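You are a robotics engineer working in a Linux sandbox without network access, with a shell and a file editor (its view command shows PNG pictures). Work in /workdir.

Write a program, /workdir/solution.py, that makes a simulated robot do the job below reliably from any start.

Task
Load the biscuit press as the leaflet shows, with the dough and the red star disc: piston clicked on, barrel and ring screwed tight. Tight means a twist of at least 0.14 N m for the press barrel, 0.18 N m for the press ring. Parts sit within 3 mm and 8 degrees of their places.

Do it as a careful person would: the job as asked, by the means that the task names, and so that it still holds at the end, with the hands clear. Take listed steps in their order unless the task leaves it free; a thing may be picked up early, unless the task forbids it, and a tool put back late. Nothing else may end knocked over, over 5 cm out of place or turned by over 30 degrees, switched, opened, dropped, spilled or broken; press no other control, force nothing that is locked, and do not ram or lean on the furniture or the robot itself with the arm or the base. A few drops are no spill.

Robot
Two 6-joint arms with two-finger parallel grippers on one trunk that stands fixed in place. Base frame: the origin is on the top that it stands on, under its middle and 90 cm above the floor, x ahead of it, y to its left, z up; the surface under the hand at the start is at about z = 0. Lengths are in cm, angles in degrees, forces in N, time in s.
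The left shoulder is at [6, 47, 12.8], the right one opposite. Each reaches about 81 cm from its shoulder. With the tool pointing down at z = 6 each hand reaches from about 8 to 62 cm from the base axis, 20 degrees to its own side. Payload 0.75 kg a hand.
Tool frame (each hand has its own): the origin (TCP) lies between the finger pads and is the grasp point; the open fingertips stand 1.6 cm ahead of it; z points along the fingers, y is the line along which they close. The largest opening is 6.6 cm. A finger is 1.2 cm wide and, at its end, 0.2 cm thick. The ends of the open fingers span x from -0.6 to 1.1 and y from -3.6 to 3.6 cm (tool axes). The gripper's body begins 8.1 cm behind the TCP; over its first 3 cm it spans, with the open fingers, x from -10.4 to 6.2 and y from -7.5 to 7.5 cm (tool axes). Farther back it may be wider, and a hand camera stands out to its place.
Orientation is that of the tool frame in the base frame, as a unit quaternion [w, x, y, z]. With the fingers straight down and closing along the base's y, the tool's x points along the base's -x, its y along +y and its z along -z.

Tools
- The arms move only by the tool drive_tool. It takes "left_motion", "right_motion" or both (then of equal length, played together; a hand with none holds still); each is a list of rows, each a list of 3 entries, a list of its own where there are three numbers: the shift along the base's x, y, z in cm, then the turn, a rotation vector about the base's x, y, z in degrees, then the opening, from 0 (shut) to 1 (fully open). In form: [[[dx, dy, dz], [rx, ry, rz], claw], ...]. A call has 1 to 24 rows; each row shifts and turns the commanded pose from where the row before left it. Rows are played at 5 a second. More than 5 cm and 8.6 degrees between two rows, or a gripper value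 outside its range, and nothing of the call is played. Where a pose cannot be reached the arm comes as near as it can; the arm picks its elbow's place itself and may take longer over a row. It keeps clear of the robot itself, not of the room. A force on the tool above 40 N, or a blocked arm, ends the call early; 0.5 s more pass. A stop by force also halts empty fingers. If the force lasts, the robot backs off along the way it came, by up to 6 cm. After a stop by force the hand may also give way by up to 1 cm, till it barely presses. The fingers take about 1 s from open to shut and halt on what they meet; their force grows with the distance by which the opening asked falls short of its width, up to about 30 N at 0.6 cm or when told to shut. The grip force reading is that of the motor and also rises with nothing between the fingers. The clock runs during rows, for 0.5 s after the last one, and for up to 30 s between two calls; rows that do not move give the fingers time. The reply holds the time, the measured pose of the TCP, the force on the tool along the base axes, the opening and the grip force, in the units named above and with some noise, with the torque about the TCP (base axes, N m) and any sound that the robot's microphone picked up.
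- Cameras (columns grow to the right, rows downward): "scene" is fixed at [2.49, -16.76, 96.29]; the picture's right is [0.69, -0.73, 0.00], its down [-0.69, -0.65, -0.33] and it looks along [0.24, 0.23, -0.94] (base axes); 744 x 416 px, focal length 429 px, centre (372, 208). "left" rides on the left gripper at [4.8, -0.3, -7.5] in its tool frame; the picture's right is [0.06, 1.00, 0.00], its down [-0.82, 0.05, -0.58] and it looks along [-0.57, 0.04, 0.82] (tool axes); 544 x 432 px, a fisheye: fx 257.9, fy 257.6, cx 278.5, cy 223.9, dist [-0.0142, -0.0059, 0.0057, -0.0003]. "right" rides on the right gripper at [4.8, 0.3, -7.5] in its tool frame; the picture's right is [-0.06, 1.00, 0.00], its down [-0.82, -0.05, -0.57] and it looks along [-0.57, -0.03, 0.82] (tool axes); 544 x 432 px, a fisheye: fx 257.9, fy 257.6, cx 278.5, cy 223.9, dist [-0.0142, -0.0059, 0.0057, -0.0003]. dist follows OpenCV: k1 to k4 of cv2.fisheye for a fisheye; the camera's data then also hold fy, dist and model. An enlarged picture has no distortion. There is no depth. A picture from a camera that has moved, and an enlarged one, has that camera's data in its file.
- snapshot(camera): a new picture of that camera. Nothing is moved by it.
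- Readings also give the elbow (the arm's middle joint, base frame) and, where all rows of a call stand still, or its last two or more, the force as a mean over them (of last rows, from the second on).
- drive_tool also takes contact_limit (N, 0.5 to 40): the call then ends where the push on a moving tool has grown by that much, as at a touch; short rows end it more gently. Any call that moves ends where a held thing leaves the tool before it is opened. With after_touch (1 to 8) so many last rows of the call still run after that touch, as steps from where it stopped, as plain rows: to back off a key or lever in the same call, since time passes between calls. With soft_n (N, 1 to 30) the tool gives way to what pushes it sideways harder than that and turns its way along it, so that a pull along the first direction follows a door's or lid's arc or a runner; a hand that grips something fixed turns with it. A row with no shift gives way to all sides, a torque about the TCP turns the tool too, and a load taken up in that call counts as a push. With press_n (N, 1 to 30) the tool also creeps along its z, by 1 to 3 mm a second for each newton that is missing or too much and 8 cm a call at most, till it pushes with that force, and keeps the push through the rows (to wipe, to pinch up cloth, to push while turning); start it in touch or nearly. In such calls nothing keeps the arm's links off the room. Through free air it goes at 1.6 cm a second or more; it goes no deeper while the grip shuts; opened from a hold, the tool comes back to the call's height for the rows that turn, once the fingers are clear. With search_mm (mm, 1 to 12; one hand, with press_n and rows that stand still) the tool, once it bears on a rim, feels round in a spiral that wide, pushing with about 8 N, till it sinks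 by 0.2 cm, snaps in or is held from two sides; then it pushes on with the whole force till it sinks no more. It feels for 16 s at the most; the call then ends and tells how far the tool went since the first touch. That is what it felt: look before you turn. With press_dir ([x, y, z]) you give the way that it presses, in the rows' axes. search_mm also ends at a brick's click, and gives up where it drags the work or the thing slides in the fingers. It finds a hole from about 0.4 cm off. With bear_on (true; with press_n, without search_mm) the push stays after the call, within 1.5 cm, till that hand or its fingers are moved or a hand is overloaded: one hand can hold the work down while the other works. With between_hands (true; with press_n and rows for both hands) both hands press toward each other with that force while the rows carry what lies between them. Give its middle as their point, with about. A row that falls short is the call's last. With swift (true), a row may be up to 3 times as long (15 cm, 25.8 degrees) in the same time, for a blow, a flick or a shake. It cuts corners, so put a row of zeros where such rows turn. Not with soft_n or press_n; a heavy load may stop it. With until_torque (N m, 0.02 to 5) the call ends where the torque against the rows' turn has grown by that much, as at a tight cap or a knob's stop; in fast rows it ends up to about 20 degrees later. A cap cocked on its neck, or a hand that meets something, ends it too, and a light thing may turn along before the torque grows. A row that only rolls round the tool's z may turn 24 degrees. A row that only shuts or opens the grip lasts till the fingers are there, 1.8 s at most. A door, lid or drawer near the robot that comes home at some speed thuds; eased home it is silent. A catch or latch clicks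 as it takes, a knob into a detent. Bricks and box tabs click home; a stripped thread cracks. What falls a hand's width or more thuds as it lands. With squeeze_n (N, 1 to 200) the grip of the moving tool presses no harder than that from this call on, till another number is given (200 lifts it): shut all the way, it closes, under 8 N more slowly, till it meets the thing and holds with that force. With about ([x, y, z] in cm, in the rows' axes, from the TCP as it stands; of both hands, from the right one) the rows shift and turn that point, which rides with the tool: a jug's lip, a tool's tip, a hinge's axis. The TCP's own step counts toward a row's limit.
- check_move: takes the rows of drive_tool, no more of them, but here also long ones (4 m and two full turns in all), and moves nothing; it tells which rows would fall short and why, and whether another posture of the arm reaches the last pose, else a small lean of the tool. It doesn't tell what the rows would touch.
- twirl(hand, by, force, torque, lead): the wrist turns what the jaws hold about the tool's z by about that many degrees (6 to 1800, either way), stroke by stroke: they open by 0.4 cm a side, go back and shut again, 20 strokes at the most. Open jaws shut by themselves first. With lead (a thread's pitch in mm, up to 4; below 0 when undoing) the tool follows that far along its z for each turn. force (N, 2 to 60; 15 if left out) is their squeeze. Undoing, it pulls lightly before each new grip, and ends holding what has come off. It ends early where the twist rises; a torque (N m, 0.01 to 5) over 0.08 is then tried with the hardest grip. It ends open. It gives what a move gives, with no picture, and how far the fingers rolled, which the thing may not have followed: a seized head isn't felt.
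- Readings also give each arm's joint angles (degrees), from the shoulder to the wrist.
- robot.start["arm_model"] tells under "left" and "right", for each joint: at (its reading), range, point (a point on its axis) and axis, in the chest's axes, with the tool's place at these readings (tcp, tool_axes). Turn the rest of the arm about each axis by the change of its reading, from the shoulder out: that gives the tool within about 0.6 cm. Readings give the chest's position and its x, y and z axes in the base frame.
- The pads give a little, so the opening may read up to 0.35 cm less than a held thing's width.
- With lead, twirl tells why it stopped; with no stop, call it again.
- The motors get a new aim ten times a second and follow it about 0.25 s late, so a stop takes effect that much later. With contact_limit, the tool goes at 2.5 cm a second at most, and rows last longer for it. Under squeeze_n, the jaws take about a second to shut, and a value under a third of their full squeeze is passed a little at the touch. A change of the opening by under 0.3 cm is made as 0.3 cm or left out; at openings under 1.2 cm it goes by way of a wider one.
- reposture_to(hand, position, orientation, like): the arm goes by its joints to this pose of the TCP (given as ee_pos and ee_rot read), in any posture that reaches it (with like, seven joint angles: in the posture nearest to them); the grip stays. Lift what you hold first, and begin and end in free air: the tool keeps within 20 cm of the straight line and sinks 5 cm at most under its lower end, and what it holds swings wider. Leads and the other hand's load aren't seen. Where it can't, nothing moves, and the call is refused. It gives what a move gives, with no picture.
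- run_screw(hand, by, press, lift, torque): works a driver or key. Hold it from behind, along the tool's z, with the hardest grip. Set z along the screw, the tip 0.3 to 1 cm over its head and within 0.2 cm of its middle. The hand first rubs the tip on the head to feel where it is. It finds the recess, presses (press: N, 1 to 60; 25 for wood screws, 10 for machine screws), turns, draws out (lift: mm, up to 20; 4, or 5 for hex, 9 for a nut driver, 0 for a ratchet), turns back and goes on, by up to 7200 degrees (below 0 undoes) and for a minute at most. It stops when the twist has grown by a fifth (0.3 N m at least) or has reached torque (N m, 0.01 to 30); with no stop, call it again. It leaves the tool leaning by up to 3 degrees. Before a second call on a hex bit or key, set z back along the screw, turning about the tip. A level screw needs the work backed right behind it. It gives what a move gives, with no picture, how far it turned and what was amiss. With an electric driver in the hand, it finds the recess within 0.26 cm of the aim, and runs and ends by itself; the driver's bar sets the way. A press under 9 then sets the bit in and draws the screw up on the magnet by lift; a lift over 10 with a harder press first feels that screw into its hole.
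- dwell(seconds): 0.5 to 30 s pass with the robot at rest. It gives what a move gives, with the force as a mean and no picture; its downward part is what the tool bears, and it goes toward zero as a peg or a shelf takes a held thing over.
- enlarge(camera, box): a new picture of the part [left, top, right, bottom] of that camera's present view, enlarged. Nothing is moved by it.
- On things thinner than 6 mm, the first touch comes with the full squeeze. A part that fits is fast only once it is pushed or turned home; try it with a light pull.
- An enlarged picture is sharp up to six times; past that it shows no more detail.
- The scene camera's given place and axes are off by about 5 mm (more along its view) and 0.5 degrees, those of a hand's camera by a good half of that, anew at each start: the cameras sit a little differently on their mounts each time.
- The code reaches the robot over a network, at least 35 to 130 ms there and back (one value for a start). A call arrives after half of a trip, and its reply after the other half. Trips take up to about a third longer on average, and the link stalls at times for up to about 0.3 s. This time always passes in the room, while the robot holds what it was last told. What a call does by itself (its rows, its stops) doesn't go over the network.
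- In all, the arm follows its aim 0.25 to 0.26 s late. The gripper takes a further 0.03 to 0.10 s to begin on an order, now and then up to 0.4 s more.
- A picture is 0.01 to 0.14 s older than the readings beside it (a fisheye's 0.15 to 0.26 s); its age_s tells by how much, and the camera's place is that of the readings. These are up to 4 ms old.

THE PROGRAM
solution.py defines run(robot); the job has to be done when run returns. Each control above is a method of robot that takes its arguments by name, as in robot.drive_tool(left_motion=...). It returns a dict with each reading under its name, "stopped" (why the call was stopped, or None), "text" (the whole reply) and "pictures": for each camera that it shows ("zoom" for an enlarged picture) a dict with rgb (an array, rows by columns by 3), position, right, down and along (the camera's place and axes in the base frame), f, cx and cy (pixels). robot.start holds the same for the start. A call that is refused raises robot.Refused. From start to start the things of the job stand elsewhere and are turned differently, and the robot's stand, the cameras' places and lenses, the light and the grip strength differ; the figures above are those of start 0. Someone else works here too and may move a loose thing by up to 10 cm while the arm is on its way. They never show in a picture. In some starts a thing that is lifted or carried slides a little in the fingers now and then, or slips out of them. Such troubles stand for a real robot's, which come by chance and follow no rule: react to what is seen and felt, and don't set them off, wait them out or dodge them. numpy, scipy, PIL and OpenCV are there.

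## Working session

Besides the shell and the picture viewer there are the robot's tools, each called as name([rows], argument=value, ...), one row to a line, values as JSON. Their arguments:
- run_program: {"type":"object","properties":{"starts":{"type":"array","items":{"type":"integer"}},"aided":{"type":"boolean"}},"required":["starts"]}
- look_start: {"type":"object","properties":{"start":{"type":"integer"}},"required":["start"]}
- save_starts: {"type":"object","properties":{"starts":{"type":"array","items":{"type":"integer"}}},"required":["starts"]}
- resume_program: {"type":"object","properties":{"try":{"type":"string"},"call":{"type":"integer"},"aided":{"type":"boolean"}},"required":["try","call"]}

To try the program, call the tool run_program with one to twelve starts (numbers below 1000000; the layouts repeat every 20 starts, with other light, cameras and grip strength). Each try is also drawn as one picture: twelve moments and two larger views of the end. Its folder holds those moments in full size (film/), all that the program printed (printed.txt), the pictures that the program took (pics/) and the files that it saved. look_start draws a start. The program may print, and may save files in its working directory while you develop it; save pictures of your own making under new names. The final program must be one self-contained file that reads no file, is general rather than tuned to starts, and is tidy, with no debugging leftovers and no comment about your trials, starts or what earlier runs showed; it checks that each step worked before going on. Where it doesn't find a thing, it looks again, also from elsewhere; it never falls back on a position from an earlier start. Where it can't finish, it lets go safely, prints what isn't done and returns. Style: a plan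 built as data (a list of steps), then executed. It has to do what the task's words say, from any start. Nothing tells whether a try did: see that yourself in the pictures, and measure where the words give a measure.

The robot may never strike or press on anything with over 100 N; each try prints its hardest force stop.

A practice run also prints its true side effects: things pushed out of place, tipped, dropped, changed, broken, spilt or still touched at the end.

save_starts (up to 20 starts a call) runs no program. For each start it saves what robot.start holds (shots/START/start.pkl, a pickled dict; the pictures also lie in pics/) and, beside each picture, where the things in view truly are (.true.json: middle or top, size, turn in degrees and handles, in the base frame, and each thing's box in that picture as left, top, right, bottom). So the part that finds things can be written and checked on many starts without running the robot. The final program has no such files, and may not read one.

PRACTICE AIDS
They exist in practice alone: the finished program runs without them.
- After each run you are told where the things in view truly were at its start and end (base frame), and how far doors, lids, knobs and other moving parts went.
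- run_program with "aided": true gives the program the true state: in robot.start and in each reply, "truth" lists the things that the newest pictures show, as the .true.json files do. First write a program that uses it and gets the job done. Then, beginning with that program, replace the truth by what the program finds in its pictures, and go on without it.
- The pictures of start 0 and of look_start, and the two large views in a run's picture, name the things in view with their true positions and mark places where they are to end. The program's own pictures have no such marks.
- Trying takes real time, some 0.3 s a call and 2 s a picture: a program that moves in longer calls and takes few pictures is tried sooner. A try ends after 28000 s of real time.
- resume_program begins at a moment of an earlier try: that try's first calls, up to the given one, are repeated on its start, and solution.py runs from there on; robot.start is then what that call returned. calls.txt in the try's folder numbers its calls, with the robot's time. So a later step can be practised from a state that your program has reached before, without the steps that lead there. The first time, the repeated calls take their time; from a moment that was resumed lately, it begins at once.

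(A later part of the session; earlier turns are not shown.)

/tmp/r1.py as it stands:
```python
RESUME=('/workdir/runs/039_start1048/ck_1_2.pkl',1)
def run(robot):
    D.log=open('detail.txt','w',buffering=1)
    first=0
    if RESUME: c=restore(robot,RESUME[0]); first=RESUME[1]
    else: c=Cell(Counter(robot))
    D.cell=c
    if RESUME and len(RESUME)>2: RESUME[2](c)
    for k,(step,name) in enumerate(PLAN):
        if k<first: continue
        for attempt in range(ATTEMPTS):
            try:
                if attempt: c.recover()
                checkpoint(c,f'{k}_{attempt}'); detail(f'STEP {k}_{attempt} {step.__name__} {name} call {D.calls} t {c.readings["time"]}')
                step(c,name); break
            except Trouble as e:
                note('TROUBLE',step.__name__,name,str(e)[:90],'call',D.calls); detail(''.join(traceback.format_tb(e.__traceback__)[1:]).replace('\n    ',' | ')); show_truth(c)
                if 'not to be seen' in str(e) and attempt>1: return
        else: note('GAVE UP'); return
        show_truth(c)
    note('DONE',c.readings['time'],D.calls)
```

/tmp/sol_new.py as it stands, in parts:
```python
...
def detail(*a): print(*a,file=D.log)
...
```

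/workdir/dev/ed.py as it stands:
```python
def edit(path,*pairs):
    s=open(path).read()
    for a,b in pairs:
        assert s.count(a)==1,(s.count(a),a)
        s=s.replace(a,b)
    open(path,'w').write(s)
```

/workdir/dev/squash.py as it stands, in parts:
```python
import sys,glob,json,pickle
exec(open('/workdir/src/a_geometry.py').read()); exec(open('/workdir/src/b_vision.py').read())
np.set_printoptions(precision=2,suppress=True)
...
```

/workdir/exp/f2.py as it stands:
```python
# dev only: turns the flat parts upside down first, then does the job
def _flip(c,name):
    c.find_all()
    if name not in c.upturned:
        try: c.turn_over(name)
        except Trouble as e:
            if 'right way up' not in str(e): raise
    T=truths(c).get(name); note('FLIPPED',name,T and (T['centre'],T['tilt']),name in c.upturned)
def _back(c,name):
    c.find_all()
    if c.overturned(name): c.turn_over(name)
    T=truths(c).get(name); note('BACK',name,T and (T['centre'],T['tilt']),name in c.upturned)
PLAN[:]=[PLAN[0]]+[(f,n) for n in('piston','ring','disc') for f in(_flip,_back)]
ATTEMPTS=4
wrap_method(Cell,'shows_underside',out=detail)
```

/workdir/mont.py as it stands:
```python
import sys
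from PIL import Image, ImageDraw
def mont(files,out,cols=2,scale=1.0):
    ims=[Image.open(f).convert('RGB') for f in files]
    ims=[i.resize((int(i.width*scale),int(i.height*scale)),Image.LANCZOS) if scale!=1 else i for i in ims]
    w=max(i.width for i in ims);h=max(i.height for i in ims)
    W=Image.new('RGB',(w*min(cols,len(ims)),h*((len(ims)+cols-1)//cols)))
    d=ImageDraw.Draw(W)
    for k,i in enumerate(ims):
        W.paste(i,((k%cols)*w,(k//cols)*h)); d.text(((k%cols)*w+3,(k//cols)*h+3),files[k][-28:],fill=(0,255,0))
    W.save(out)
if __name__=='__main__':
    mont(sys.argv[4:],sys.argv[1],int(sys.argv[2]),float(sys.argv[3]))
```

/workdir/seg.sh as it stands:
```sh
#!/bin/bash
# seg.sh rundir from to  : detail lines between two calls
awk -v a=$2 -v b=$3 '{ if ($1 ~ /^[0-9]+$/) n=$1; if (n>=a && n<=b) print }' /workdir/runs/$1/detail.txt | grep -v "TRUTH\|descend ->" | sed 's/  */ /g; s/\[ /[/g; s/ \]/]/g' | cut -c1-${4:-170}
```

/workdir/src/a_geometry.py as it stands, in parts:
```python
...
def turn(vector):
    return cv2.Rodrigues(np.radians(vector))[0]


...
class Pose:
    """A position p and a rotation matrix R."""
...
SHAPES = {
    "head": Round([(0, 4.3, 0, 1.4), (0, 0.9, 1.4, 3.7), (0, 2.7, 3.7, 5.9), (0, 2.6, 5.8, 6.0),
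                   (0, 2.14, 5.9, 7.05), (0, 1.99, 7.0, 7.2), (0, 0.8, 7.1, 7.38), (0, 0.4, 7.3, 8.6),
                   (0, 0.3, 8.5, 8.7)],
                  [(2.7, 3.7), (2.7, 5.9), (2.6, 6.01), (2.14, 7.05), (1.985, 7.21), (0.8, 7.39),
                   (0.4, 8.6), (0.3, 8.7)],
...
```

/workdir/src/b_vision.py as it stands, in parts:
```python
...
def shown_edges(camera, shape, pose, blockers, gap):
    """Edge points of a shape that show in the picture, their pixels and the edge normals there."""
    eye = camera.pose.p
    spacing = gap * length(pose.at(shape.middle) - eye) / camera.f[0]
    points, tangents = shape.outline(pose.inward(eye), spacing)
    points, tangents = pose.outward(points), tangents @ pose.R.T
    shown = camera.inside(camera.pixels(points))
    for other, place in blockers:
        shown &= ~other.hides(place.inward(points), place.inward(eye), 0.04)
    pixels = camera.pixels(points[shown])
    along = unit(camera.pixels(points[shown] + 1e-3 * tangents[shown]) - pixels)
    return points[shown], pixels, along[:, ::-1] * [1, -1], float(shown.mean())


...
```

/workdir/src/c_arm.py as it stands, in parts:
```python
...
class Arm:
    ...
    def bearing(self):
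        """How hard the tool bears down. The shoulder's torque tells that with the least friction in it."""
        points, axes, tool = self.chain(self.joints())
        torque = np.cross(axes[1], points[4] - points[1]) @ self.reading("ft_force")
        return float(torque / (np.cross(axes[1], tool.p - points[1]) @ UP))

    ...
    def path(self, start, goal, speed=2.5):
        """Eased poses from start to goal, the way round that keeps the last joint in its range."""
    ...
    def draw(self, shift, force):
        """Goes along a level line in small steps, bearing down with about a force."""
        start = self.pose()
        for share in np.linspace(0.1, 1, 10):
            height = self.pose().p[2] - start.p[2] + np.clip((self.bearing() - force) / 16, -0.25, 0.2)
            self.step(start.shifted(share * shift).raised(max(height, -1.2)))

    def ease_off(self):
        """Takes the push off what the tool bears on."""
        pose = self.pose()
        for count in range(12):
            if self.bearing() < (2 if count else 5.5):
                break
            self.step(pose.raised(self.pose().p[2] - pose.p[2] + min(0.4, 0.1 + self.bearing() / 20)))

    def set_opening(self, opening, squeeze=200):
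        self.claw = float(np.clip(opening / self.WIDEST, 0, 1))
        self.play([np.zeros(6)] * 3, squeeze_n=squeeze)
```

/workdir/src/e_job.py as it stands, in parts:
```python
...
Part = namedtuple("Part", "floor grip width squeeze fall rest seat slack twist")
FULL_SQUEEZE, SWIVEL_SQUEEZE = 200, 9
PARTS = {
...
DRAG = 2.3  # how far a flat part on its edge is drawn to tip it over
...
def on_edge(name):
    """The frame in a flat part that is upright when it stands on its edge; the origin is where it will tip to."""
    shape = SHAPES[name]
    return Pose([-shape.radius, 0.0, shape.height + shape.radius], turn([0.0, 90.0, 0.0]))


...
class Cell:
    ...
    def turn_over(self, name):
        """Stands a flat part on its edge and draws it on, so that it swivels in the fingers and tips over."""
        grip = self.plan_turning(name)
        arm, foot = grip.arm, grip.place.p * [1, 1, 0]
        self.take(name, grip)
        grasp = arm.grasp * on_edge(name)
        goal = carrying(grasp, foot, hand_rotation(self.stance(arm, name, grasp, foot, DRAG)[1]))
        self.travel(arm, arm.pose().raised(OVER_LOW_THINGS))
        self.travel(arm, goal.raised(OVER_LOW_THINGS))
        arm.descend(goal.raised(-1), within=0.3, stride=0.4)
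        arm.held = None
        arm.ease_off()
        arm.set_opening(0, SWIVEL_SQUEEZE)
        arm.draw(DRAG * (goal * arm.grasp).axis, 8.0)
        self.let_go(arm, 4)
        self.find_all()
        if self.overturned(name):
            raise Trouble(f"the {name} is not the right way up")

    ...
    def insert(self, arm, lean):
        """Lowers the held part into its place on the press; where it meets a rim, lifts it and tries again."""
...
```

```bash
cd /workdir && ./seg.sh 040_start1048 253 372 170 | grep -v "stance\|go.move\|rise\|File" | head -110; python3 mont.py /tmp/m.png 4 0.55 runs/040_start1048/o*.jpg
```

```text
 candidates ('pale', 0.3, 1.8) 201 0.5s []
 candidates ('pale', 1.4, 1.8) 201 0.6s []
 candidates ('pale', 2.1, 0.9) 9648 18.0s [([35.0, 9.0, 2.7], [-0.83, -0.56, -0.0]), ([35.1, 9.0, 2.7], [-0.82, -0.57, -0.0])]
 258 survey.move l n4 t359 [29.2 9.08 26.79] lean [-5.66 7.39] roll -2 N -0.1 T -0.00 w 6.60 g 0
 [78] shows_underside mid [33.91 8.53 2.93] moved [-0.1 0.26 0.24] tilt [-47.42 -32.1] match 0.69 seen 1.00
 shows_underside piston -> False
 [79] confirm mid [34.14 8.67 2.93] moved [-0.21 0.17 0.24] tilt [-47.52 -31.95] match 0.74 seen 1.00
 find piston: err 0.7 at [34.8, 8.6, 2.5] tilt 90
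 best_grip piston -> right yaw 30 lean -37 cost 22.0
 [80] sight mid [34.09 8.8 2.56] moved [-0.05 0.13 -0.37] tilt [-47.06 -32.68] match 0.86 seen 1.00
 268 take.move r n9 t374 [32.66 7.56 8.41] lean [-35.83 -28.02] roll 88 N 3.7 T -0.06 w 6.60 g 0
 269 take.descend r n2 t374 [32.91 7.86 7.94] lean [-35.84 -28.63] roll 90 N 4.0 T -0.10 w 6.60 g 0
 270 take.descend r n1 t375 [33.03 7.97 7.71] lean [-36.03 -28.63] roll 91 N 3.6 T -0.09 w 6.60 g 0
 271 take.descend r n1 t376 [33.07 8.01 7.79] lean [-36.14 -28.75] roll 92 N 2.0 T -0.06 w 6.60 g 0
 272 take.descend r n1 t377 [32.98 8.04 7.75] lean [-36.1 -28.73] roll 92 N 2.2 T 0.12 w 6.60 g 0
 273 take.descend r n1 t378 [32.88 7.77 7.38] lean [-36.13 -28.37] roll 92 N 1.8 T -0.15 w 6.60 g 0
 [81] sight mid [34.15 8.71 2.33] moved [0.06 -0.09 -0.23] tilt [-47.03 -32.72] match 0.86 seen 1.00
 275 take.descend r n2 t379 [32.78 7.82 7.02] lean [-35.82 -28.39] roll 92 N 3.1 T -0.01 w 6.60 g 0
 276 take.descend r n2 t380 [32.99 7.81 6.76] lean [-35.83 -28.59] roll 93 N 3.5 T -0.09 w 6.60 g 0
 277 take.descend r n2 t381 [33.01 7.84 6.42] lean [-35.88 -28.74] roll 95 N 4.8 T -0.09 w 6.60 g 0
 278 take.descend r n2 t382 [33.12 7.78 6.09] lean [-36.1 -28.44] roll 96 N 2.1 T 0.02 w 6.60 g 0
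 279 take.descend r n2 t383 [32.88 7.82 5.64] lean [-36.07 -28.35] roll 96 N 3.2 T -0.01 w 6.60 g 0
 280 take.descend r n2 t384 [32.9 7.79 5.23] lean [-35.75 -28.63] roll 97 N 3.4 T -0.08 w 6.60 g 0
 281 take.descend r n2 t384 [33. 7.73 4.86] lean [-35.86 -28.78] roll 100 N 3.1 T -0.13 w 6.60 g 0
 282 take.descend r n2 t386 [32.92 7.6 4.09] lean [-35.6 -28.34] roll 99 N 3.1 T -0.00 w 6.60 g 0
 283 take.descend r n2 t386 [33.17 7.63 3.63] lean [-36.19 -28.11] roll 102 N 3.5 T -0.09 w 6.60 g 0
 284 take.descend r n1 t387 [32.8 7.8 3.21] lean [-36.09 -28.22] roll 103 N 4.6 T -0.09 w 6.60 g 0
 285 take.descend r n1 t388 [32.91 7.93 3.31] lean [-35.93 -28.81] roll 104 N 3.5 T -0.07 w 6.60 g 0
 286 take.descend r n1 t389 [32.99 7.93 3.31] lean [-35.81 -28.86] roll 103 N 2.5 T -0.12 w 6.60 g 0
 287 take.descend r n1 t390 [33. 7.77 3.16] lean [-35.84 -28.42] roll 102 N 1.3 T 0.07 w 6.60 g 0
 288 take.set_opening r n3 t391 [33.07 7.81 3.25] lean [-35.89 -28.49] roll 103 N 2.3 T 0.07 w 4.06 g 32
 [82] check_grip mid [34.59 9.04 4.19] moved [0.32 0.16 -0.06] tilt [-46.91 -32.79] match 0.68 seen 0.85
 [83] check_grip mid [34.56 9.12 5.84] moved [-0.02 -0.01 0.] tilt [-46.89 -32.78] match 0.66 seen 0.85
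 306 turn_over.descend r n2 t408 [35.61 10.4 7.98] lean [-20.37 -39.76] roll -3 N 3.2 T 0.07 w 4.06 g 33 foot [36.77 12.65 6.94]
 307 turn_over.descend r n2 t409 [35.59 10.49 7.88] lean [-20.53 -39.9] roll -3 N 3.7 T -0.07 w 4.06 g 33 foot [36.76 12.74 6.86]
 308 turn_over.descend r n2 t410 [35.54 10.46 7.72] lean [-20.45 -40.01] roll -3 N 2.7 T -0.01 w 4.06 g 33 foot [36.7 12.72 6.7]
 309 turn_over.descend r n2 t411 [35.4 10.38 7.24] lean [-20.41 -39.46] roll -2 N 2.2 T -0.10 w 4.06 g 33 foot [36.57 12.62 6.18]
 310 turn_over.descend r n2 t412 [35.36 10.34 6.83] lean [-20.31 -39.44] roll -2 N 3.5 T -0.04 w 4.06 g 32 foot [36.52 12.59 5.77]
 311 turn_over.descend r n2 t413 [35.35 10.43 6.44] lean [-20.28 -39.85] roll -2 N 3.4 T 0.07 w 4.06 g 33 foot [36.51 12.68 5.41]
 312 turn_over.descend r n2 t414 [35.28 10.34 6.02] lean [-20.08 -39.76] roll -5 N 3.5 T 0.11 w 4.06 g 33 foot [36.42 12.6 4.97]
 313 turn_over.descend r n2 t415 [35.36 10.29 5.34] lean [-20.09 -39.49] roll -4 N 3.2 T -0.10 w 4.06 g 33 foot [36.51 12.53 4.28]
 314 turn_over.descend r n2 t416 [35.6 10.32 5.02] lean [-20.54 -39.56] roll -2 N 3.9 T -0.06 w 4.06 g 32 foot [36.77 12.56 3.97]
 315 turn_over.descend r n2 t417 [35.59 10.37 4.79] lean [-20.56 -39.66] roll -3 N 3.4 T -0.07 w 4.06 g 33 foot [36.76 12.62 3.75]
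 316 turn_over.descend r n2 t418 [35.49 10.37 4.25] lean [-20.46 -39.44] roll -2 N 2.3 T -0.12 w 4.06 g 33 foot [36.66 12.61 3.19]
 317 turn_over.descend r n2 t419 [35.35 10.46 4.01] lean [-19.93 -39.72] roll -5 N 2.6 T 0.13 w 4.06 g 33 foot [36.49 12.72 2.96]
 318 turn_over.descend r n2 t420 [35.47 10.34 3.65] lean [-20.65 -39.9] roll -2 N 4.0 T -0.06 w 4.05 g 32 foot [36.64 12.6 2.63]
 319 turn_over.descend r n1 t421 [35.42 10.3 3.42] lean [-20.45 -39.75] roll -1 N 4.0 T -0.11 w 4.06 g 33 foot [36.59 12.55 2.38]
 320 turn_over.descend r n2 t422 [35.45 10.43 3.41] lean [-20.48 -39.76] roll -2 N 5.8 T 0.08 w 4.05 g 32 foot [36.62 12.68 2.38]
 321 turn_over.descend r n2 t423 [35.53 10.44 3.36] lean [-20.39 -39.89] roll -6 N 8.8 T -0.12 w 4.03 g 32 foot [36.7 12.7 2.33]
 322 turn_over.ease_off r n1 t424 [35.53 10.46 3.37] lean [-20.39 -39.86] roll -5 N 5.2 T -0.13 w 4.03 g 32
 323 turn_over.ease_off r n1 t424 [35.53 10.45 3.37] lean [-20.14 -39.76] roll -5 N 3.0 T -0.12 w 4.03 g 31
 324 turn_over.ease_off r n1 t425 [35.53 10.45 3.37] lean [-20.32 -39.71] roll -5 N 3.0 T 0.03 w 4.03 g 32
 325 turn_over.ease_off r n1 t426 [35.53 10.45 3.37] lean [-20.25 -39.65] roll -5 N 0.7 T -0.00 w 4.03 g 32
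 326 turn_over.set_opening r n3 t427 [35.52 10.44 3.37] lean [-20.18 -39.75] roll -5 N -0.1 T -0.03 w 4.07 g 12
 327 turn_over.draw r n1 t428 [35.55 10.36 3.27] lean [-20.29 -39.67] roll -5 N 1.1 T 0.08 w 4.06 g 11
 328 turn_over.draw r n2 t429 [35.37 10. 3.25] lean [-20.31 -39.89] roll -5 N 1.4 T -0.01 w 4.06 g 10
 329 turn_over.draw r n1 t430 [35.31 9.88 3.28] lean [-20.49 -39.97] roll -4 N 1.7 T -0.05 w 4.06 g 11
 330 turn_over.draw r n2 t430 [35.18 9.72 3.28] lean [-20.33 -40.01] roll -6 N 2.5 T 0.05 w 4.06 g 11
 331 turn_over.draw r n2 t431 [35.07 9.52 3.29] lean [-20.36 -39.94] roll -6 N 2.4 T 0.01 w 4.06 g 11
 332 turn_over.draw r n2 t432 [34.88 9.19 3.27] lean [-20.18 -39.89] roll -10 N 3.8 T -0.03 w 4.06 g 11
 333 turn_over.draw r n1 t433 [34.83 9.11 3.28] lean [-20.33 -39.86] roll -6 N 4.0 T 0.01 w 4.06 g 11
 334 turn_over.draw r n2 t434 [34.7 8.88 3.27] lean [-20.2 -39.96] roll -9 N 5.3 T 0.19 w 4.06 g 11
 335 turn_over.draw r n1 t435 [34.56 8.62 3.24] lean [-20.2 -39.93] roll -7 N 5.7 T 0.12 w 4.06 g 11
 336 turn_over.draw r n1 t436 [34.49 8.51 3.21] lean [-20.16 -39.76] roll -9 N 6.5 T 0.14 w 4.07 g 11
 337 let_go.ease_off r n1 t437 [34.44 8.36 3.14] lean [-20.04 -39.67] roll -9 N 4.5 T -0.04 w 4.07 g 11
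 338 let_go.ease_off r n1 t438 [34.35 8.24 3.11] lean [-19.9 -39.26] roll -8 N 4.5 T 0.00 w 4.07 g 12
 339 let_go.ease_off r n2 t438 [34.33 8.23 3.1] lean [-20.04 -39.18] roll -5 N 5.7 T -0.04 w 4.06 g 11
 340 let_go.ease_off r n2 t439 [34.37 8.35 3.1] lean [-20.06 -39.43] roll -6 N 6.2 T 0.11 w 4.06 g 11
 341 let_go.ease_off r n2 t440 [34.38 8.35 3.1] lean [-19.99 -39.49] roll -7 N 4.2 T 0.14 w 4.06 g 11
 342 let_go.ease_off r n1 t441 [34.33 8.42 3.08] lean [-19.74 -39.64] roll -12 N 4.1 T 0.10 w 4.06 g 11
 343 let_go.ease_off r n1 t442 [34.45 8.4 3.13] lean [-20.05 -39.52] roll -7 N 2.4 T -0.09 w 4.06 g 11
 344 let_go.ease_off r n1 t443 [34.52 8.49 3.22] lean [-20.39 -39.72] roll -4 N 2.0 T -0.08 w 4.06 g 10
 345 let_go.ease_off r n1 t444 [34.55 8.55 3.3] lean [-20.47 -39.63] roll -3 N 0.0 T 0.10 w 4.06 g 11
 346 let_go.set_opening r n3 t445 [34.5 8.59 3.35] lean [-20.22 -39.79] roll -5 N 0.3 T 0.11 w 6.56 g 0
 candidates ('pale', 0.3, 1.8) 197 0.6s []
 candidates ('pale', 1.4, 1.8) 197 0.5s []
 candidates ('pale', 2.1, 0.9) 9456 17.6s [([35.0, 9.4, 2.7], [0.46, 0.88, -0.06]), ([35.8, 11.0, 2.6], [-0.46, -0.89, 0.0])]
 365 survey.move l n4 t489 [30.79 9.59 26.52] lean [-5.69 7.31] roll -2 N -3.4 T -0.04 w 6.60 g 0
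 [84] shows_underside mid [35.45 10.65 2.98] moved [-0.11 0.14 0.37] tilt [26.62 50.73] match 0.64 seen 1.00
 shows_underside piston -> False
 [85] confirm mid [35.33 10.39 2.98] moved [-0.04 0.26 0.35] tilt [26.67 50.7] match 0.71 seen 1.00
 find piston: err 0.6 at [35.9, 10.3, 2.5] tilt 90
FLIPPED piston ([35.9, 10.3, 2.5], 90) False
STEP 2_0 _back piston call 370 t 488.7
TROUBLE _back piston no way to take the piston and bring it to its place call 370

STEP 2_1 _back piston call 371 t 488.7
TROUBLE _back piston no way to take the piston and bring it to its place call 371

STEP 2_2 _back piston call 372 t 488.7
TROUBLE _back piston no way to take the piston and bring it to its place call 372

STEP 2_3 _back piston call 373 t 488.7
TROUBLE _back piston no way to take the piston and bring it to its place call 373

GAVE UP
```

View /tmp/m.png

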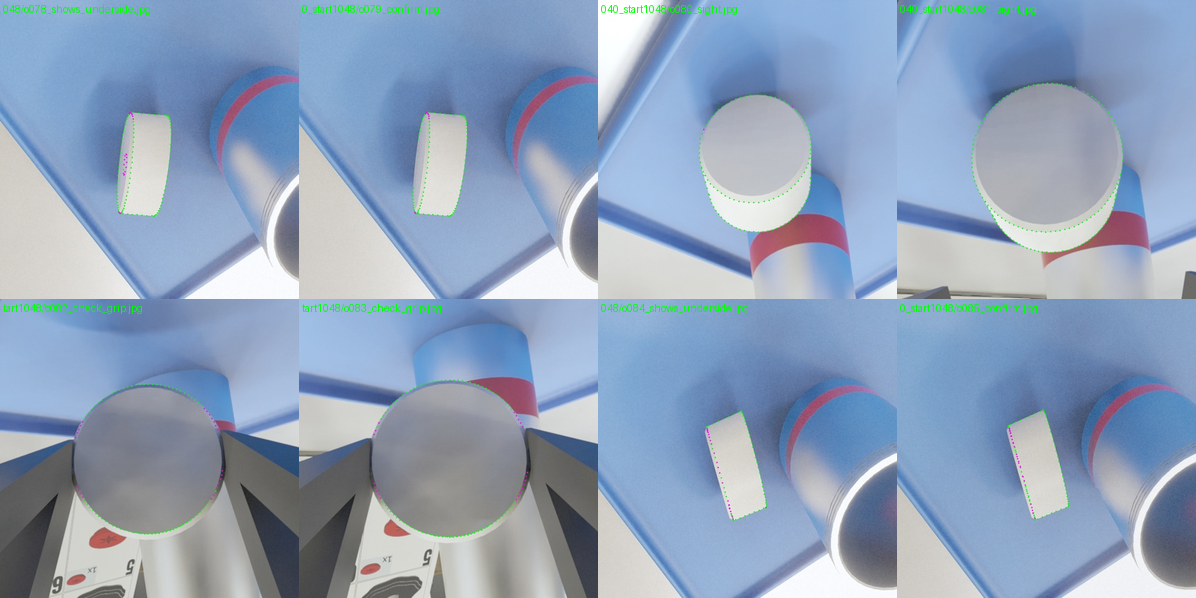

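```bash
cd /workdir && for r in 039_start1030 039_start1045 039_start1042; do echo $r; grep -h "turn_over.set_opening\|\.turn_over\|FLIPPED\|BACK" runs/$r/detail.txt | python3 -c "
import sys,re
o=''
for l in sys.stdin:
    m=re.search(r't\d+ \[(.*?)\].* N (\S+) .* g (\d+)',l)
    if m: o+=' %s/%s'%(m[1].split()[2],m[2])
    else: print(o,l.strip()); o=''
"; done
```

```text
039_start1030
 File "solution.py", line 1693, in _flip | try: c.turn_over(name) |      ~~~~~~~~~~~^^^^^^
 3.32/8.4 3.27/8.7 2.98/4.5 2.99/5.4 2.96/4.3 3.02/2.3 2.99/5.1 2.98/7.0 2.63/10.0 FLIPPED piston ([29.1, 18.5, 1.3], 180) True
 3.53/7.7 3.53/6.0 3.54/6.3 3.54/7.9 3.46/9.8 3.25/10.1 3.04/9.8 2.88/8.1 2.76/10.9 BACK piston ([28.3, 18.4, 1.3], 0) False
 4.22/12.3 4.22/13.6 4.06/10.0 3.99/7.4 3.93/8.0 3.8/9.9 3.57/10.3 3.31/9.6 3.01/9.1 FLIPPED ring ([24.6, 24.2, 1.3], 180) True
 4.2/12.4 4.09/11.5 4.03/11.9 4.02/9.8 3.87/8.7 3.74/9.1 3.57/10.0 3.39/8.8 3.13/11.8 BACK ring ([24.6, 24.6, 1.3], 0) False
 3.73/8.8 3.73/6.3 3.71/3.3 3.59/2.1 3.54/6.9 3.38/9.3 3.17/6.4 2.89/8.2 2.68/5.8 FLIPPED disc ([22.3, -18.0, 1.9], 180) True
 3.48/9.3 3.48/5.2 3.41/6.4 3.25/6.8 3.2/6.0 3.12/5.3 2.89/5.4 2.73/6.8 2.61/9.5 BACK disc ([23.8, -17.9, 1.5], 19) False
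039_start1045
 3.68/10.8 3.68/9.7 3.68/7.8 3.46/6.9 3.45/7.3 3.36/5.6 3.17/4.4 3.07/9.9 2.69/8.6 FLIPPED piston ([21.3, 17.7, 1.3], 180) True
 File "solution.py", line 1699, in _back | if name in c.upturned: c.turn_over(name) |                        ~~~~~~~~~~~^^^^^^
 3.1/7.1 3.1/5.9 3.09/6.3 3.07/3.6 3.02/6.5 2.8/10.2 2.54/10.6 2.39/8.0 2.13/6.7 BACK piston ([25.5, 20.9, 1.3], 0) False
 4.1/7.9 4.04/4.9 3.97/1.1 3.97/4.3 3.87/4.6 3.71/8.3 3.41/7.7 3.24/8.9 3.24/5.8 FLIPPED ring ([21.4, 30.3, 1.3], 180) True
 4.08/9.7 4.02/10.1 3.89/4.7 3.82/4.8 3.75/-1.7 3.69/4.8 3.39/4.8 3.19/7.6 3.16/6.1 BACK ring ([21.4, 30.1, 1.3], 0) False
 File "solution.py", line 1693, in _flip | try: c.turn_over(name) |      ~~~~~~~~~~~^^^^^^
 3.79/12.6 3.79/13.2 3.71/13.6 3.52/9.0 3.49/8.9 3.39/9.2 3.36/11.5 3.3/14.3 3.25/17.2 File "solution.py", line 1693, in _flip | try: c.turn_over(name) |      ~~~~~~~~~~~^^^^^^
039_start1042
 3.73/8.6 3.73/6.6 3.72/6.3 3.69/6.9 3.65/9.2 3.62/10.7 3.24/11.1 3.2/10.0 2.8/9.5 FLIPPED piston ([19.2, 11.8, 1.3], 180) False
 BACK piston ([19.2, 11.8, 1.3], 180) False
 4.89/9.7 4.86/11.8 4.62/5.8 4.7/4.2 4.62/3.9 4.39/4.5 4.4/7.5 4.07/13.1 3.74/14.4 FLIPPED ring ([15.4, 17.3, 1.3], 180) True
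 File "solution.py", line 1699, in _back | if name in c.upturned: c.turn_over(name) |                        ~~~~~~~~~~~^^^^^^
 File "solution.py", line 1699, in _back | if name in c.upturned: c.turn_over(name) |                        ~~~~~~~~~~~^^^^^^
 File "solution.py", line 1699, in _back | if name in c.upturned: c.turn_over(name) |                        ~~~~~~~~~~~^^^^^^
 File "solution.py", line 1699, in _back | if name in c.upturned: c.turn_over(name) |                        ~~~~~~~~~~~^^^^^^
```

```bash
cd /workdir && python3 - <<'E'
import sys; sys.path.insert(0,'dev'); from ed import edit
edit('src/e_job.py',
('''        arm.held = None
        arm.ease_off()
        arm.set_opening(0, SWIVEL_SQUEEZE)
        arm.draw(DRAG * (goal * arm.grasp).axis, 8.0)
''','''        arm.held = None
        arm.set_opening(0, SWIVEL_SQUEEZE)
        arm.draw(DRAG * (goal * arm.grasp).axis, 10.0)
'''),
('''SWIVEL_SQUEEZE = 200, 9''','''SWIVEL_SQUEEZE = 200, 8'''),
('''    """The frame in a flat part that is upright when it stands on its edge; the origin is where it will tip to."""
    shape = SHAPES[name]
    return Pose([-shape.radius, 0.0, shape.height + shape.radius], turn([0.0, 90.0, 0.0]))
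''','''    """The frame in a flat part that is upright when it stands on its edge; the origin is where it will tip to."""
    return Pose(SHAPES[name].radius * np.array([-1.0, 0.0, 1.0]), turn([0.0, 90.0, 0.0]))
'''))
edit('src/c_arm.py',("np.clip((self.bearing() - force) / 16, -0.25, 0.2)","np.clip((self.bearing() - force) / 12, -0.35, 0.2)"))
edit('src/b_vision.py',("along[:, ::-1] * [1, -1], float(shown.mean())","along[:, ::-1] * [1, -1], shown.sum() / max(len(shown), 1)"))
E
./build.sh exp/dbg.py exp/f2.py exp/r1.py
```

```text
(no output)
```

run_program(starts=[1048,1042,1031,1034], aided=true)

```text
start 1048: the program ran to its end; ended at 947 s after 684 calls; force stops 0; side effects: none; picture: runs/041_start1048/film.png
truly, at the start (base frame, cm): biscuit press head middle [24.2, -9.9, 4.4], turned 41.0 degrees; dough roll middle [36.0, -23.2, 4.3], turned -90.0 degrees; star disc middle [26.0, -23.2, 1.9], turned -90.0 degrees; press piston middle [33.9, 8.2, 1.3], turned 35.0 degrees; press barrel middle [38.8, 14.8, 6.4], turned -96.0 degrees; press ring middle [29.3, 20.3, 1.3], turned -96.0 degrees; press parts tray middle [33.8, 15.3, 0.6], turned -96.0 degrees; bar disc middle [36.0, -32.8, 1.9], turned -90.0 degrees; flower disc middle [26.0, -32.8, 1.9], turned -90.0 degrees; press disc tray middle [31.0, -28.0, 0.7], turned -90.0 degrees; biscuit press leaflet middle [65.9, 4.2, 13.3], turned -99.0 degrees
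truly, at the end (base frame, cm): biscuit press head middle [24.2, -9.9, 4.4], turned 41.0 degrees; dough roll middle [36.1, -23.2, 4.3], turned -90.0 degrees; star disc middle [23.8, -23.0, 1.7], turned -151.0 degrees; press piston middle [29.2, 5.9, 1.3], turned -84.0 degrees; press barrel middle [34.5, 11.3, 6.4], turned -95.0 degrees; press ring middle [26.6, 20.0, 1.9], turned -172.0 degrees; flower disc middle [26.0, -32.8, 1.9], turned -90.0 degrees; press disc tray middle [31.0, -28.0, 0.7], turned -90.0 degrees; bar disc middle [36.0, -32.8, 1.9], turned -90.0 degrees; press parts tray middle [29.6, 11.7, 0.6], turned -95.0 degrees
TROUBLE _flip piston the fingers met something at the piston call 42
   find piston: err 0.6 at [33.2, 6.8, 2.5] tilt 90
FLIPPED piston ([33.2, 6.8, 2.5], 90) True
   find piston: err 0.7 at [33.2, 6.8, 2.5] tilt 90
TROUBLE _back piston the piston is not the right way up call 231
   find piston: err 0.7 at [32.0, 6.5, 1.3] tilt 180
TROUBLE _back piston the piston is not the right way up call 311
   find piston: err 0.5 at [30.0, 6.0, 1.3] tilt 0
BACK piston ([30.0, 6.0, 1.3], 0) False
TROUBLE _flip ring the ring is not where it was call 395
   find ring: err 0.6 at [26.2, 17.0, 1.3] tilt 0
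   find ring: err 0.6 at [26.4, 18.8, 1.7] tilt 171
FLIPPED ring ([26.4, 18.8, 1.7], 171) True
   find ring: err 0.6 at [26.6, 20.0, 1.9] tilt 12
BACK ring ([26.6, 20.0, 1.9], 12) False
   find disc: err 0.2 at [25.4, -23.1, 1.9] tilt 180
FLIPPED disc ([25.4, -23.1, 1.9], 180) True
   find disc: err 0.4 at [23.8, -23.0, 1.7] tilt 24
BACK disc ([23.8, -23.0, 1.7], 24) False
DONE 944.5 684

start 1042: the program ran to its end; ended at 366 s after 273 calls; force stops 0; side effects: none; picture: runs/041_start1042/film.png
truly, at the start (base frame, cm): biscuit press head middle [18.0, -5.0, 4.4], turned 51.0 degrees; dough roll middle [24.3, -25.7, 4.3], turned -4.0 degrees; star disc middle [16.0, -23.2, 1.9], turned -90.0 degrees; press piston middle [20.2, 11.9, 1.3], turned 11.0 degrees; press barrel middle [27.3, 17.2, 6.4], turned -70.0 degrees; press ring middle [16.4, 18.1, 1.3], turned -70.0 degrees; biscuit press leaflet middle [50.3, 5.8, 13.3], turned -80.0 degrees; bar disc middle [26.0, -32.8, 1.9], turned -90.0 degrees; press parts tray middle [22.6, 15.5, 0.6], turned -70.0 degrees; press disc tray middle [21.0, -28.0, 0.7], turned -90.0 degrees; flower disc middle [16.0, -32.8, 1.9], turned -90.0 degrees; chopping board middle [55.0, -42.0, 0.7], turned 90.0 degrees
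truly, at the end (base frame, cm): biscuit press head middle [18.0, -5.0, 4.4], turned 51.0 degrees; dough roll middle [24.3, -25.7, 4.3], turned -4.0 degrees; star disc middle [16.0, -23.2, 1.9], turned -90.0 degrees; press piston middle [18.3, 14.8, 1.3], turned -133.0 degrees; press barrel middle [26.4, 17.8, 6.4], turned -73.0 degrees; press ring middle [15.5, 19.2, 1.3], turned -73.0 degrees; bar disc middle [26.0, -32.8, 1.9], turned -90.0 degrees; flower disc middle [16.0, -32.8, 1.9], turned -90.0 degrees; press disc tray middle [21.0, -28.0, 0.7], turned -90.0 degrees; press parts tray middle [21.6, 16.3, 0.6], turned -73.0 degrees; biscuit press leaflet middle [50.3, 5.8, 13.3], turned -80.0 degrees; chopping board middle [55.0, -42.0, 0.7], turned 90.0 degrees
   find piston: err 0.4 at [19.5, 11.0, 1.3] tilt 180
FLIPPED piston ([19.5, 11.0, 1.3], 180) True
   find piston: err 0.5 at [18.4, 10.9, 2.5] tilt 90
TROUBLE _back piston the piston is not the right way up call 184
   find piston: err 0.4 at [18.3, 14.8, 1.3] tilt 0
BACK piston ([18.3, 14.8, 1.3], 0) False
TROUBLE _flip ring no way to take the ring and bring it to its place call 269
TROUBLE _flip ring no way to take the ring and bring it to its place call 270
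TROUBLE _flip ring no way to take the ring and bring it to its place call 271
TROUBLE _flip ring no way to take the ring and bring it to its place call 272
GAVE UP

start 1031: the program ran to its end; ended at 711 s after 536 calls; force stops 0; side effects: none; picture: runs/041_start1031/film.png
truly, at the start (base frame, cm): biscuit press head middle [15.6, -3.0, 4.4], turned -173.0 degrees; dough roll middle [18.4, -17.1, 4.3], turned -43.0 degrees; star disc middle [11.8, -17.2, 1.9], turned -98.0 degrees; press piston middle [10.3, 15.1, 1.3], turned 89.0 degrees; press barrel middle [21.0, 19.0, 6.4], turned -90.0 degrees; press ring middle [11.0, 23.5, 1.3], turned -90.0 degrees; biscuit press leaflet middle [43.6, 8.6, 13.3], turned -78.0 degrees; bar disc middle [20.4, -28.1, 1.9], turned -98.0 degrees; press disc tray middle [16.1, -22.6, 0.7], turned -98.0 degrees; press parts tray middle [16.0, 19.0, 0.6], turned -90.0 degrees; flower disc middle [10.5, -26.7, 1.9], turned -98.0 degrees; chopping board middle [50.0, -37.0, 0.7], turned 90.0 degrees
truly, at the end (base frame, cm): biscuit press head middle [15.6, -3.0, 4.4], turned -173.0 degrees; dough roll middle [18.4, -17.1, 4.3], turned -43.0 degrees; star disc middle [11.8, -17.2, 1.9], turned -98.0 degrees; press piston middle [6.2, 15.2, 1.8], turned 53.0 degrees; press barrel middle [19.8, 18.1, 6.4], turned -91.0 degrees; press ring middle [11.4, 23.8, 3.3], turned -125.0 degrees; press parts tray middle [14.8, 18.2, 0.6], turned -91.0 degrees; bar disc middle [20.4, -28.1, 1.9], turned -98.0 degrees; flower disc middle [10.5, -26.7, 1.9], turned -98.0 degrees; press disc tray middle [16.1, -22.6, 0.7], turned -98.0 degrees; chopping board middle [50.0, -37.0, 0.7], turned 90.0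 degrees; biscuit press leaflet middle [43.6, 8.6, 13.3], turned -78.0 degrees; label drawer middle [-9.9, -10.0, -12.9], slid to 0.0 (shut 0.0, open 24.0)
truly, parts that move: label drawer slides from 0 (shut) to 240 (open) mm: 0 at the start, 0 to 0 on the way, 0 at the end; scoop drawer slides from 0 (shut) to 240 (open) mm: 0 at the start, 0 to 0 on the way, 0 at the end
ort by 0.3 cm and 0.0 degrees)"]
   find ring: err 0.6 at [10.3, 24.3, 1.3] tilt 180
FLIPPED ring ([10.3, 24.3, 1.3], 180) True
   TEXT 286 ["left hand out of reach, approached as far as the arm can: row 1 (row 1: the arm would meet the robot's body; short by 0.3 cm and 1.0 degrees)"]
   TEXT 287 ["left hand out of reach, approached as far as the arm can: row 2 (row 2: the arm would meet the robot's body; short by 0.3 cm and 0.0 degrees)"]
   TEXT 288 ["left hand out of reach, approached as far as the arm can: row 1 (row 1: the arm would meet the robot's body; short by 0.4 cm and 0.0 degrees)"]
   TEXT 289 ["left hand out of reach, approached as far as the arm can: row 1 (row 1: the arm would meet the robot's body; short by 0.3 cm and 0.0 degrees)"]
   TEXT 290 ["left hand out of reach, approached as far as the arm can: row 2 (row 2: the arm would meet the robot's body; short by 0.3 cm and 0.0 degrees)"]
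   TEXT 291 ["left hand out of reach, approached as far as the arm can: row 1 (row 1: the arm would meet the robot's body; short by 0.3 cm and 0.0 degrees)"]
   TEXT 292 ["left hand out of reach, approached as far as the arm can: row 1 (row 1: the arm would meet the robot's body; short by 0.3 cm and 0.0 degrees)"]
   TEXT 293 ["left hand out of reach, approached as far as the arm can: row 1 (row 1: the arm would meet the robot's body; short by 0.4 cm and 0.0 degrees)"]
   find ring: err 0.4 at [11.4, 23.8, 3.3] tilt 90
TROUBLE _back ring the ring is not the right way up call 321
TROUBLE _back ring the fingers met something at the ring call 391
   TEXT 413 ["left hand out of reach, approached as far as the arm can: row 1 (row 1: the arm would meet the robot's body; short by 0.4 cm and 0.0 degrees)"]
   TEXT 414 ["left hand out of reach, approached as far as the arm can: row 1 (row 1: the arm would meet the robot's body; short by 0.4 cm and 0.0 degrees)"]
   TEXT 415 ["left hand out of reach, approached as far as the arm can: row 1 (row 1: the arm would meet the robot's body; short by 0.4 cm and 0.0 degrees)"]
   TEXT 416 ["left hand out of reach, approached as far as the arm can: row 1 (row 1: the arm would meet the robot's body; short by 0.4 cm and 0.0 degrees)"]
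TROUBLE _back ring the fingers met something at the ring call 463
   TEXT 485 ["left hand out of reach, approached as far as the arm can: row 1 (row 1: the arm would meet the robot's body; short by 0.4 cm and 0.0 degrees)"]
TROUBLE _back ring the fingers met something at the ring call 535
GAVE UP

start 1034: the program ran to its end; ended at 754 s after 600 calls; force stops 0; side effects: none; picture: runs/041_start1034/film.png
truly, at the start (base frame, cm): biscuit press head middle [18.5, 0.5, 4.4], turned -45.0 degrees; dough roll middle [23.3, -18.3, 4.3], turned 171.0 degrees; star disc middle [17.1, -17.1, 1.9], turned -106.0 degrees; press piston middle [18.0, 17.4, 1.3], turned -85.0 degrees; press barrel middle [27.5, 22.8, 6.4], turned -85.0 degrees; press ring middle [19.3, 25.5, 1.3], turned -9.0 degrees; biscuit press leaflet middle [48.8, 7.7, 13.3], turned -97.0 degrees; bar disc middle [24.0, -29.1, 1.9], turned -106.0 degrees; press disc tray middle [20.6, -23.1, 0.7], turned -106.0 degrees; press parts tray middle [22.6, 22.4, 0.6], turned -85.0 degrees; flower disc middle [14.4, -26.3, 1.9], turned -106.0 degrees; chopping board middle [55.0, -37.0, 0.7], turned 90.0 degrees
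truly, at the end (base frame, cm): biscuit press head middle [18.5, 0.5, 4.4], turned -45.0 degrees; dough roll middle [21.0, -18.1, 4.3], turned 175.0 degrees; star disc middle [16.9, -16.3, 1.6], turned -106.0 degrees; press piston middle [14.0, 16.6, 1.3], turned -164.0 degrees; press barrel middle [26.3, 21.7, 6.4], turned -88.0 degrees; press ring middle [14.6, 25.4, 1.3], turned 10.0 degrees; press disc tray middle [18.5, -23.1, 0.7], turned -103.0 degrees; flower disc middle [12.6, -26.6, 1.9], turned -103.0 degrees; bar disc middle [22.4, -28.8, 1.9], turned -103.0 degrees; press parts tray middle [21.3, 21.4, 0.6], turned -88.0 degrees; biscuit press leaflet middle [48.8, 7.7, 13.3], turned -97.0 degrees
eft hand out of reach, approached as far as the arm can: row 1 (row 1: the arm would meet the robot's body; short by 0.4 cm and 0.0 degrees)"]
   TEXT 297 ["left hand out of reach, approached as far as the arm can: row 1 (row 1: the arm would meet the robot's body; short by 0.3 cm and 0.0 degrees)"]
   TEXT 298 ["left hand out of reach, approached as far as the arm can: row 1 (row 1: the arm would meet the robot's body; short by 0.4 cm and 0.0 degrees)"]
   TEXT 300 ["left hand out of reach, approached as far as the arm can: row 1 (row 1: the arm would meet the robot's body; short by 0.3 cm and 0.0 degrees)"]
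   TEXT 301 ["left hand out of reach, approached as far as the arm can: row 1 (row 1: the arm would meet the robot's body; short by 0.4 cm and 0.0 degrees)"]
   TEXT 303 ["left hand out of reach, approached as far as the arm can: row 2 (row 2: the arm would meet the robot's body; short by 0.3 cm and 0.0 degrees)"]
   TEXT 304 ["left hand out of reach, approached as far as the arm can: row 1 (row 1: the arm would meet the robot's body; short by 0.3 cm and 0.0 degrees)"]
   TEXT 305 ["left hand out of reach, approached as far as the arm can: row 1 (row 1: the arm would meet the robot's body; short by 0.3 cm and 0.0 degrees)"]
   TEXT 306 ["left hand out of reach, approached as far as the arm can: row 1 (row 1: the arm would meet the robot's body; short by 0.3 cm and 0.0 degrees)"]
   TEXT 307 ["left hand out of reach, approached as far as the arm can: row 2 (row 2: the arm would meet the robot's body; short by 0.3 cm and 0.0 degrees)"]
   TEXT 308 ["left hand out of reach, approached as far as the arm can: row 1 (row 1: the arm would meet the robot's body; short by 0.3 cm and 0.0 degrees)"]
   TEXT 309 ["left hand out of reach, approached as far as the arm can: row 1 (row 1: the arm would meet the robot's body; short by 0.3 cm and 0.0 degrees)"]
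TROUBLE _flip ring the fingers met something at the ring call 309
   TEXT 313 ['left hand out of reach, approached as far as the arm can: row 8 (row 8: joint 6 at its end (1 is at the shoulder); short by 0.6 cm and 4.0 degrees)']
   find ring: err 0.4 at [16.4, 25.2, 1.3] tilt 180
FLIPPED ring ([16.4, 25.2, 1.3], 180) True
   find ring: err 0.3 at [14.6, 25.4, 1.3] tilt 0
BACK ring ([14.6, 25.4, 1.3], 0) False
   find disc: err 0.2 at [16.6, -16.7, 1.9] tilt 180
FLIPPED disc ([16.6, -16.7, 1.9], 180) True
   find disc: err 0.3 at [16.9, -16.3, 1.6] tilt 23
BACK disc ([16.9, -16.3, 1.6], 23) False
DONE 751.2 600
```

```bash
cd /workdir; python3 - <<'E'
import re,glob,numpy as np
np.set_printoptions(precision=1,suppress=True)
for f in sorted(glob.glob('runs/0[34]*_start*/detail.txt')):
    L=open(f).read().split('\n'); last=None
    for i,l in enumerate(L):
        if "robot's body" in l:
            m=re.search(r'(\d+) (\S+) (\w) n\d+ t\d+ \[(.*?)\] lean \[(.*?)\] roll (\S+)',L[i-1])
            p=np.array(m[4].split(),float); a=np.radians(np.array(m[5].split(),float)); back=np.r_[a,np.sqrt(1-a@a)]
            sh=np.array([6,47 if m[3]=='l' else -47,12.8]); h=np.r_[a,0]/np.linalg.norm(a); s=np.linalg.norm(a)
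            side=h*back[2]-s*np.array([0,0,1.])
            if last is None or np.linalg.norm(p-last)>1.5:
                br=p+13*back+11*side; cam=p+9.3*back+6.3*side
                print(f[5:18],m[1],m[2],p,np.degrees(a),'roll',m[6],'stretch %.1f'%np.linalg.norm(p+20*back-sh),'bracket',br,'%.1f'%np.linalg.norm(br-sh),'horiz %.1f'%np.linalg.norm((br-sh)[:2]))
            last=p
E
```

```text
038_start1042 191 take.move [ 14.1 -24.9   7. ] [-23.7 -24.1] roll -97 stretch 17.1 bracket [  2.5 -36.7  11. ] 11.0 horiz 10.9
038_start1045 108 take.move [17.3 32.6  8.9] [-29.2  16.5] roll 105 stretch 15.1 bracket [ 2.9 40.8 13. ] 6.9 horiz 6.9
041_start1031 223 turn_over.draw [10.  24.6  3.2] [-38.4  24.6] roll -154 stretch 16.9 bracket [-4.3 33.8  2.3] 19.8 horiz 16.8
041_start1034 188 take.move [18.  26.1  5.7] [-0.3 33.9] roll -84 stretch 17.4 bracket [17.8 42.7  9.7] 13.0 horiz 12.6
```

```bash
cd /workdir && python3 - <<'E'
import re,glob,numpy as np
np.set_printoptions(precision=1,suppress=True)
out=[]
for f in sorted(glob.glob('runs/03[1-7]_start*/detail.txt')):
    best=None
    for l in open(f):
        m=re.search(r'(\d+) (\S+) (\w) n\d+ t\d+ \[(.*?)\] lean \[(.*?)\] roll (\S+)',l)
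        if not m: continue
        p=np.array(m[4].split(),float); a=np.radians(np.array(m[5].split(),float)); back=np.r_[a,np.sqrt(max(0,1-a@a))]
        sh=np.array([6,47 if m[3]=='l' else -47,12.8]); s=np.linalg.norm(p+20*back-sh)
        if best is None or s<best[0]: best=(round(s,1),f[5:18],m[2],p.tolist(),np.degrees(a).round().tolist(),m[6])
    out.append(best)
for b in sorted(out)[:16]: print(*b)
E
```

```text
12.3 037_start1044 take.descend [19.6, 27.05, 2.78] [-13.0, 37.0] 134
16.4 036_start1032 take.set_opening [16.89, 20.76, 2.99] [-24.0, 31.0] -134
16.5 031_start72/d take.set_opening [17.13, 20.68, 3.02] [-5.0, 39.0] 136
17.6 036_start1043 take.rise [17.86, 29.72, 3.15] [-10.0, 14.0] 3
17.7 035_start1023 take.set_opening [18.2, 29.76, 3.04] [-10.0, 14.0] 3
18.1 035_start1024 take.set_opening [19.5, 27.02, 2.96] [-8.0, 23.0] 45
18.2 035_start1025 take.descend [20.41, 30.48, 3.06] [-12.0, 14.0] -2
18.2 037_start1046 take.descend [21.68, 20.98, 3.02] [-11.0, 37.0] 136
18.3 034_start1005 take.descend [20.69, 30.54, 2.83] [-12.0, 13.0] -2
18.4 031_start70/d steady.move [14.33, 9.59, 12.27] [-13.0, 56.0] 2
18.5 036_start1041 steady.move [11.54, 8.94, 12.24] [-8.0, 57.0] -1
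18.7 035_start1021 steady.move [13.45, 9.05, 12.29] [-11.0, 56.0] -2
18.9 031_start74/d steady.move [16.12, -9.46, 12.21] [-15.0, -55.0] 4
19.1 035_start1001 steady.move [12.56, 8.57, 12.33] [-10.0, 56.0] -2
19.2 035_start1029 take.set_opening [20.61, 28.98, 2.92] [-11.0, 14.0] -3
19.5 035_start1007 take.set_opening [22.69, 30.51, 2.73] [-12.0, 12.0] -1
```

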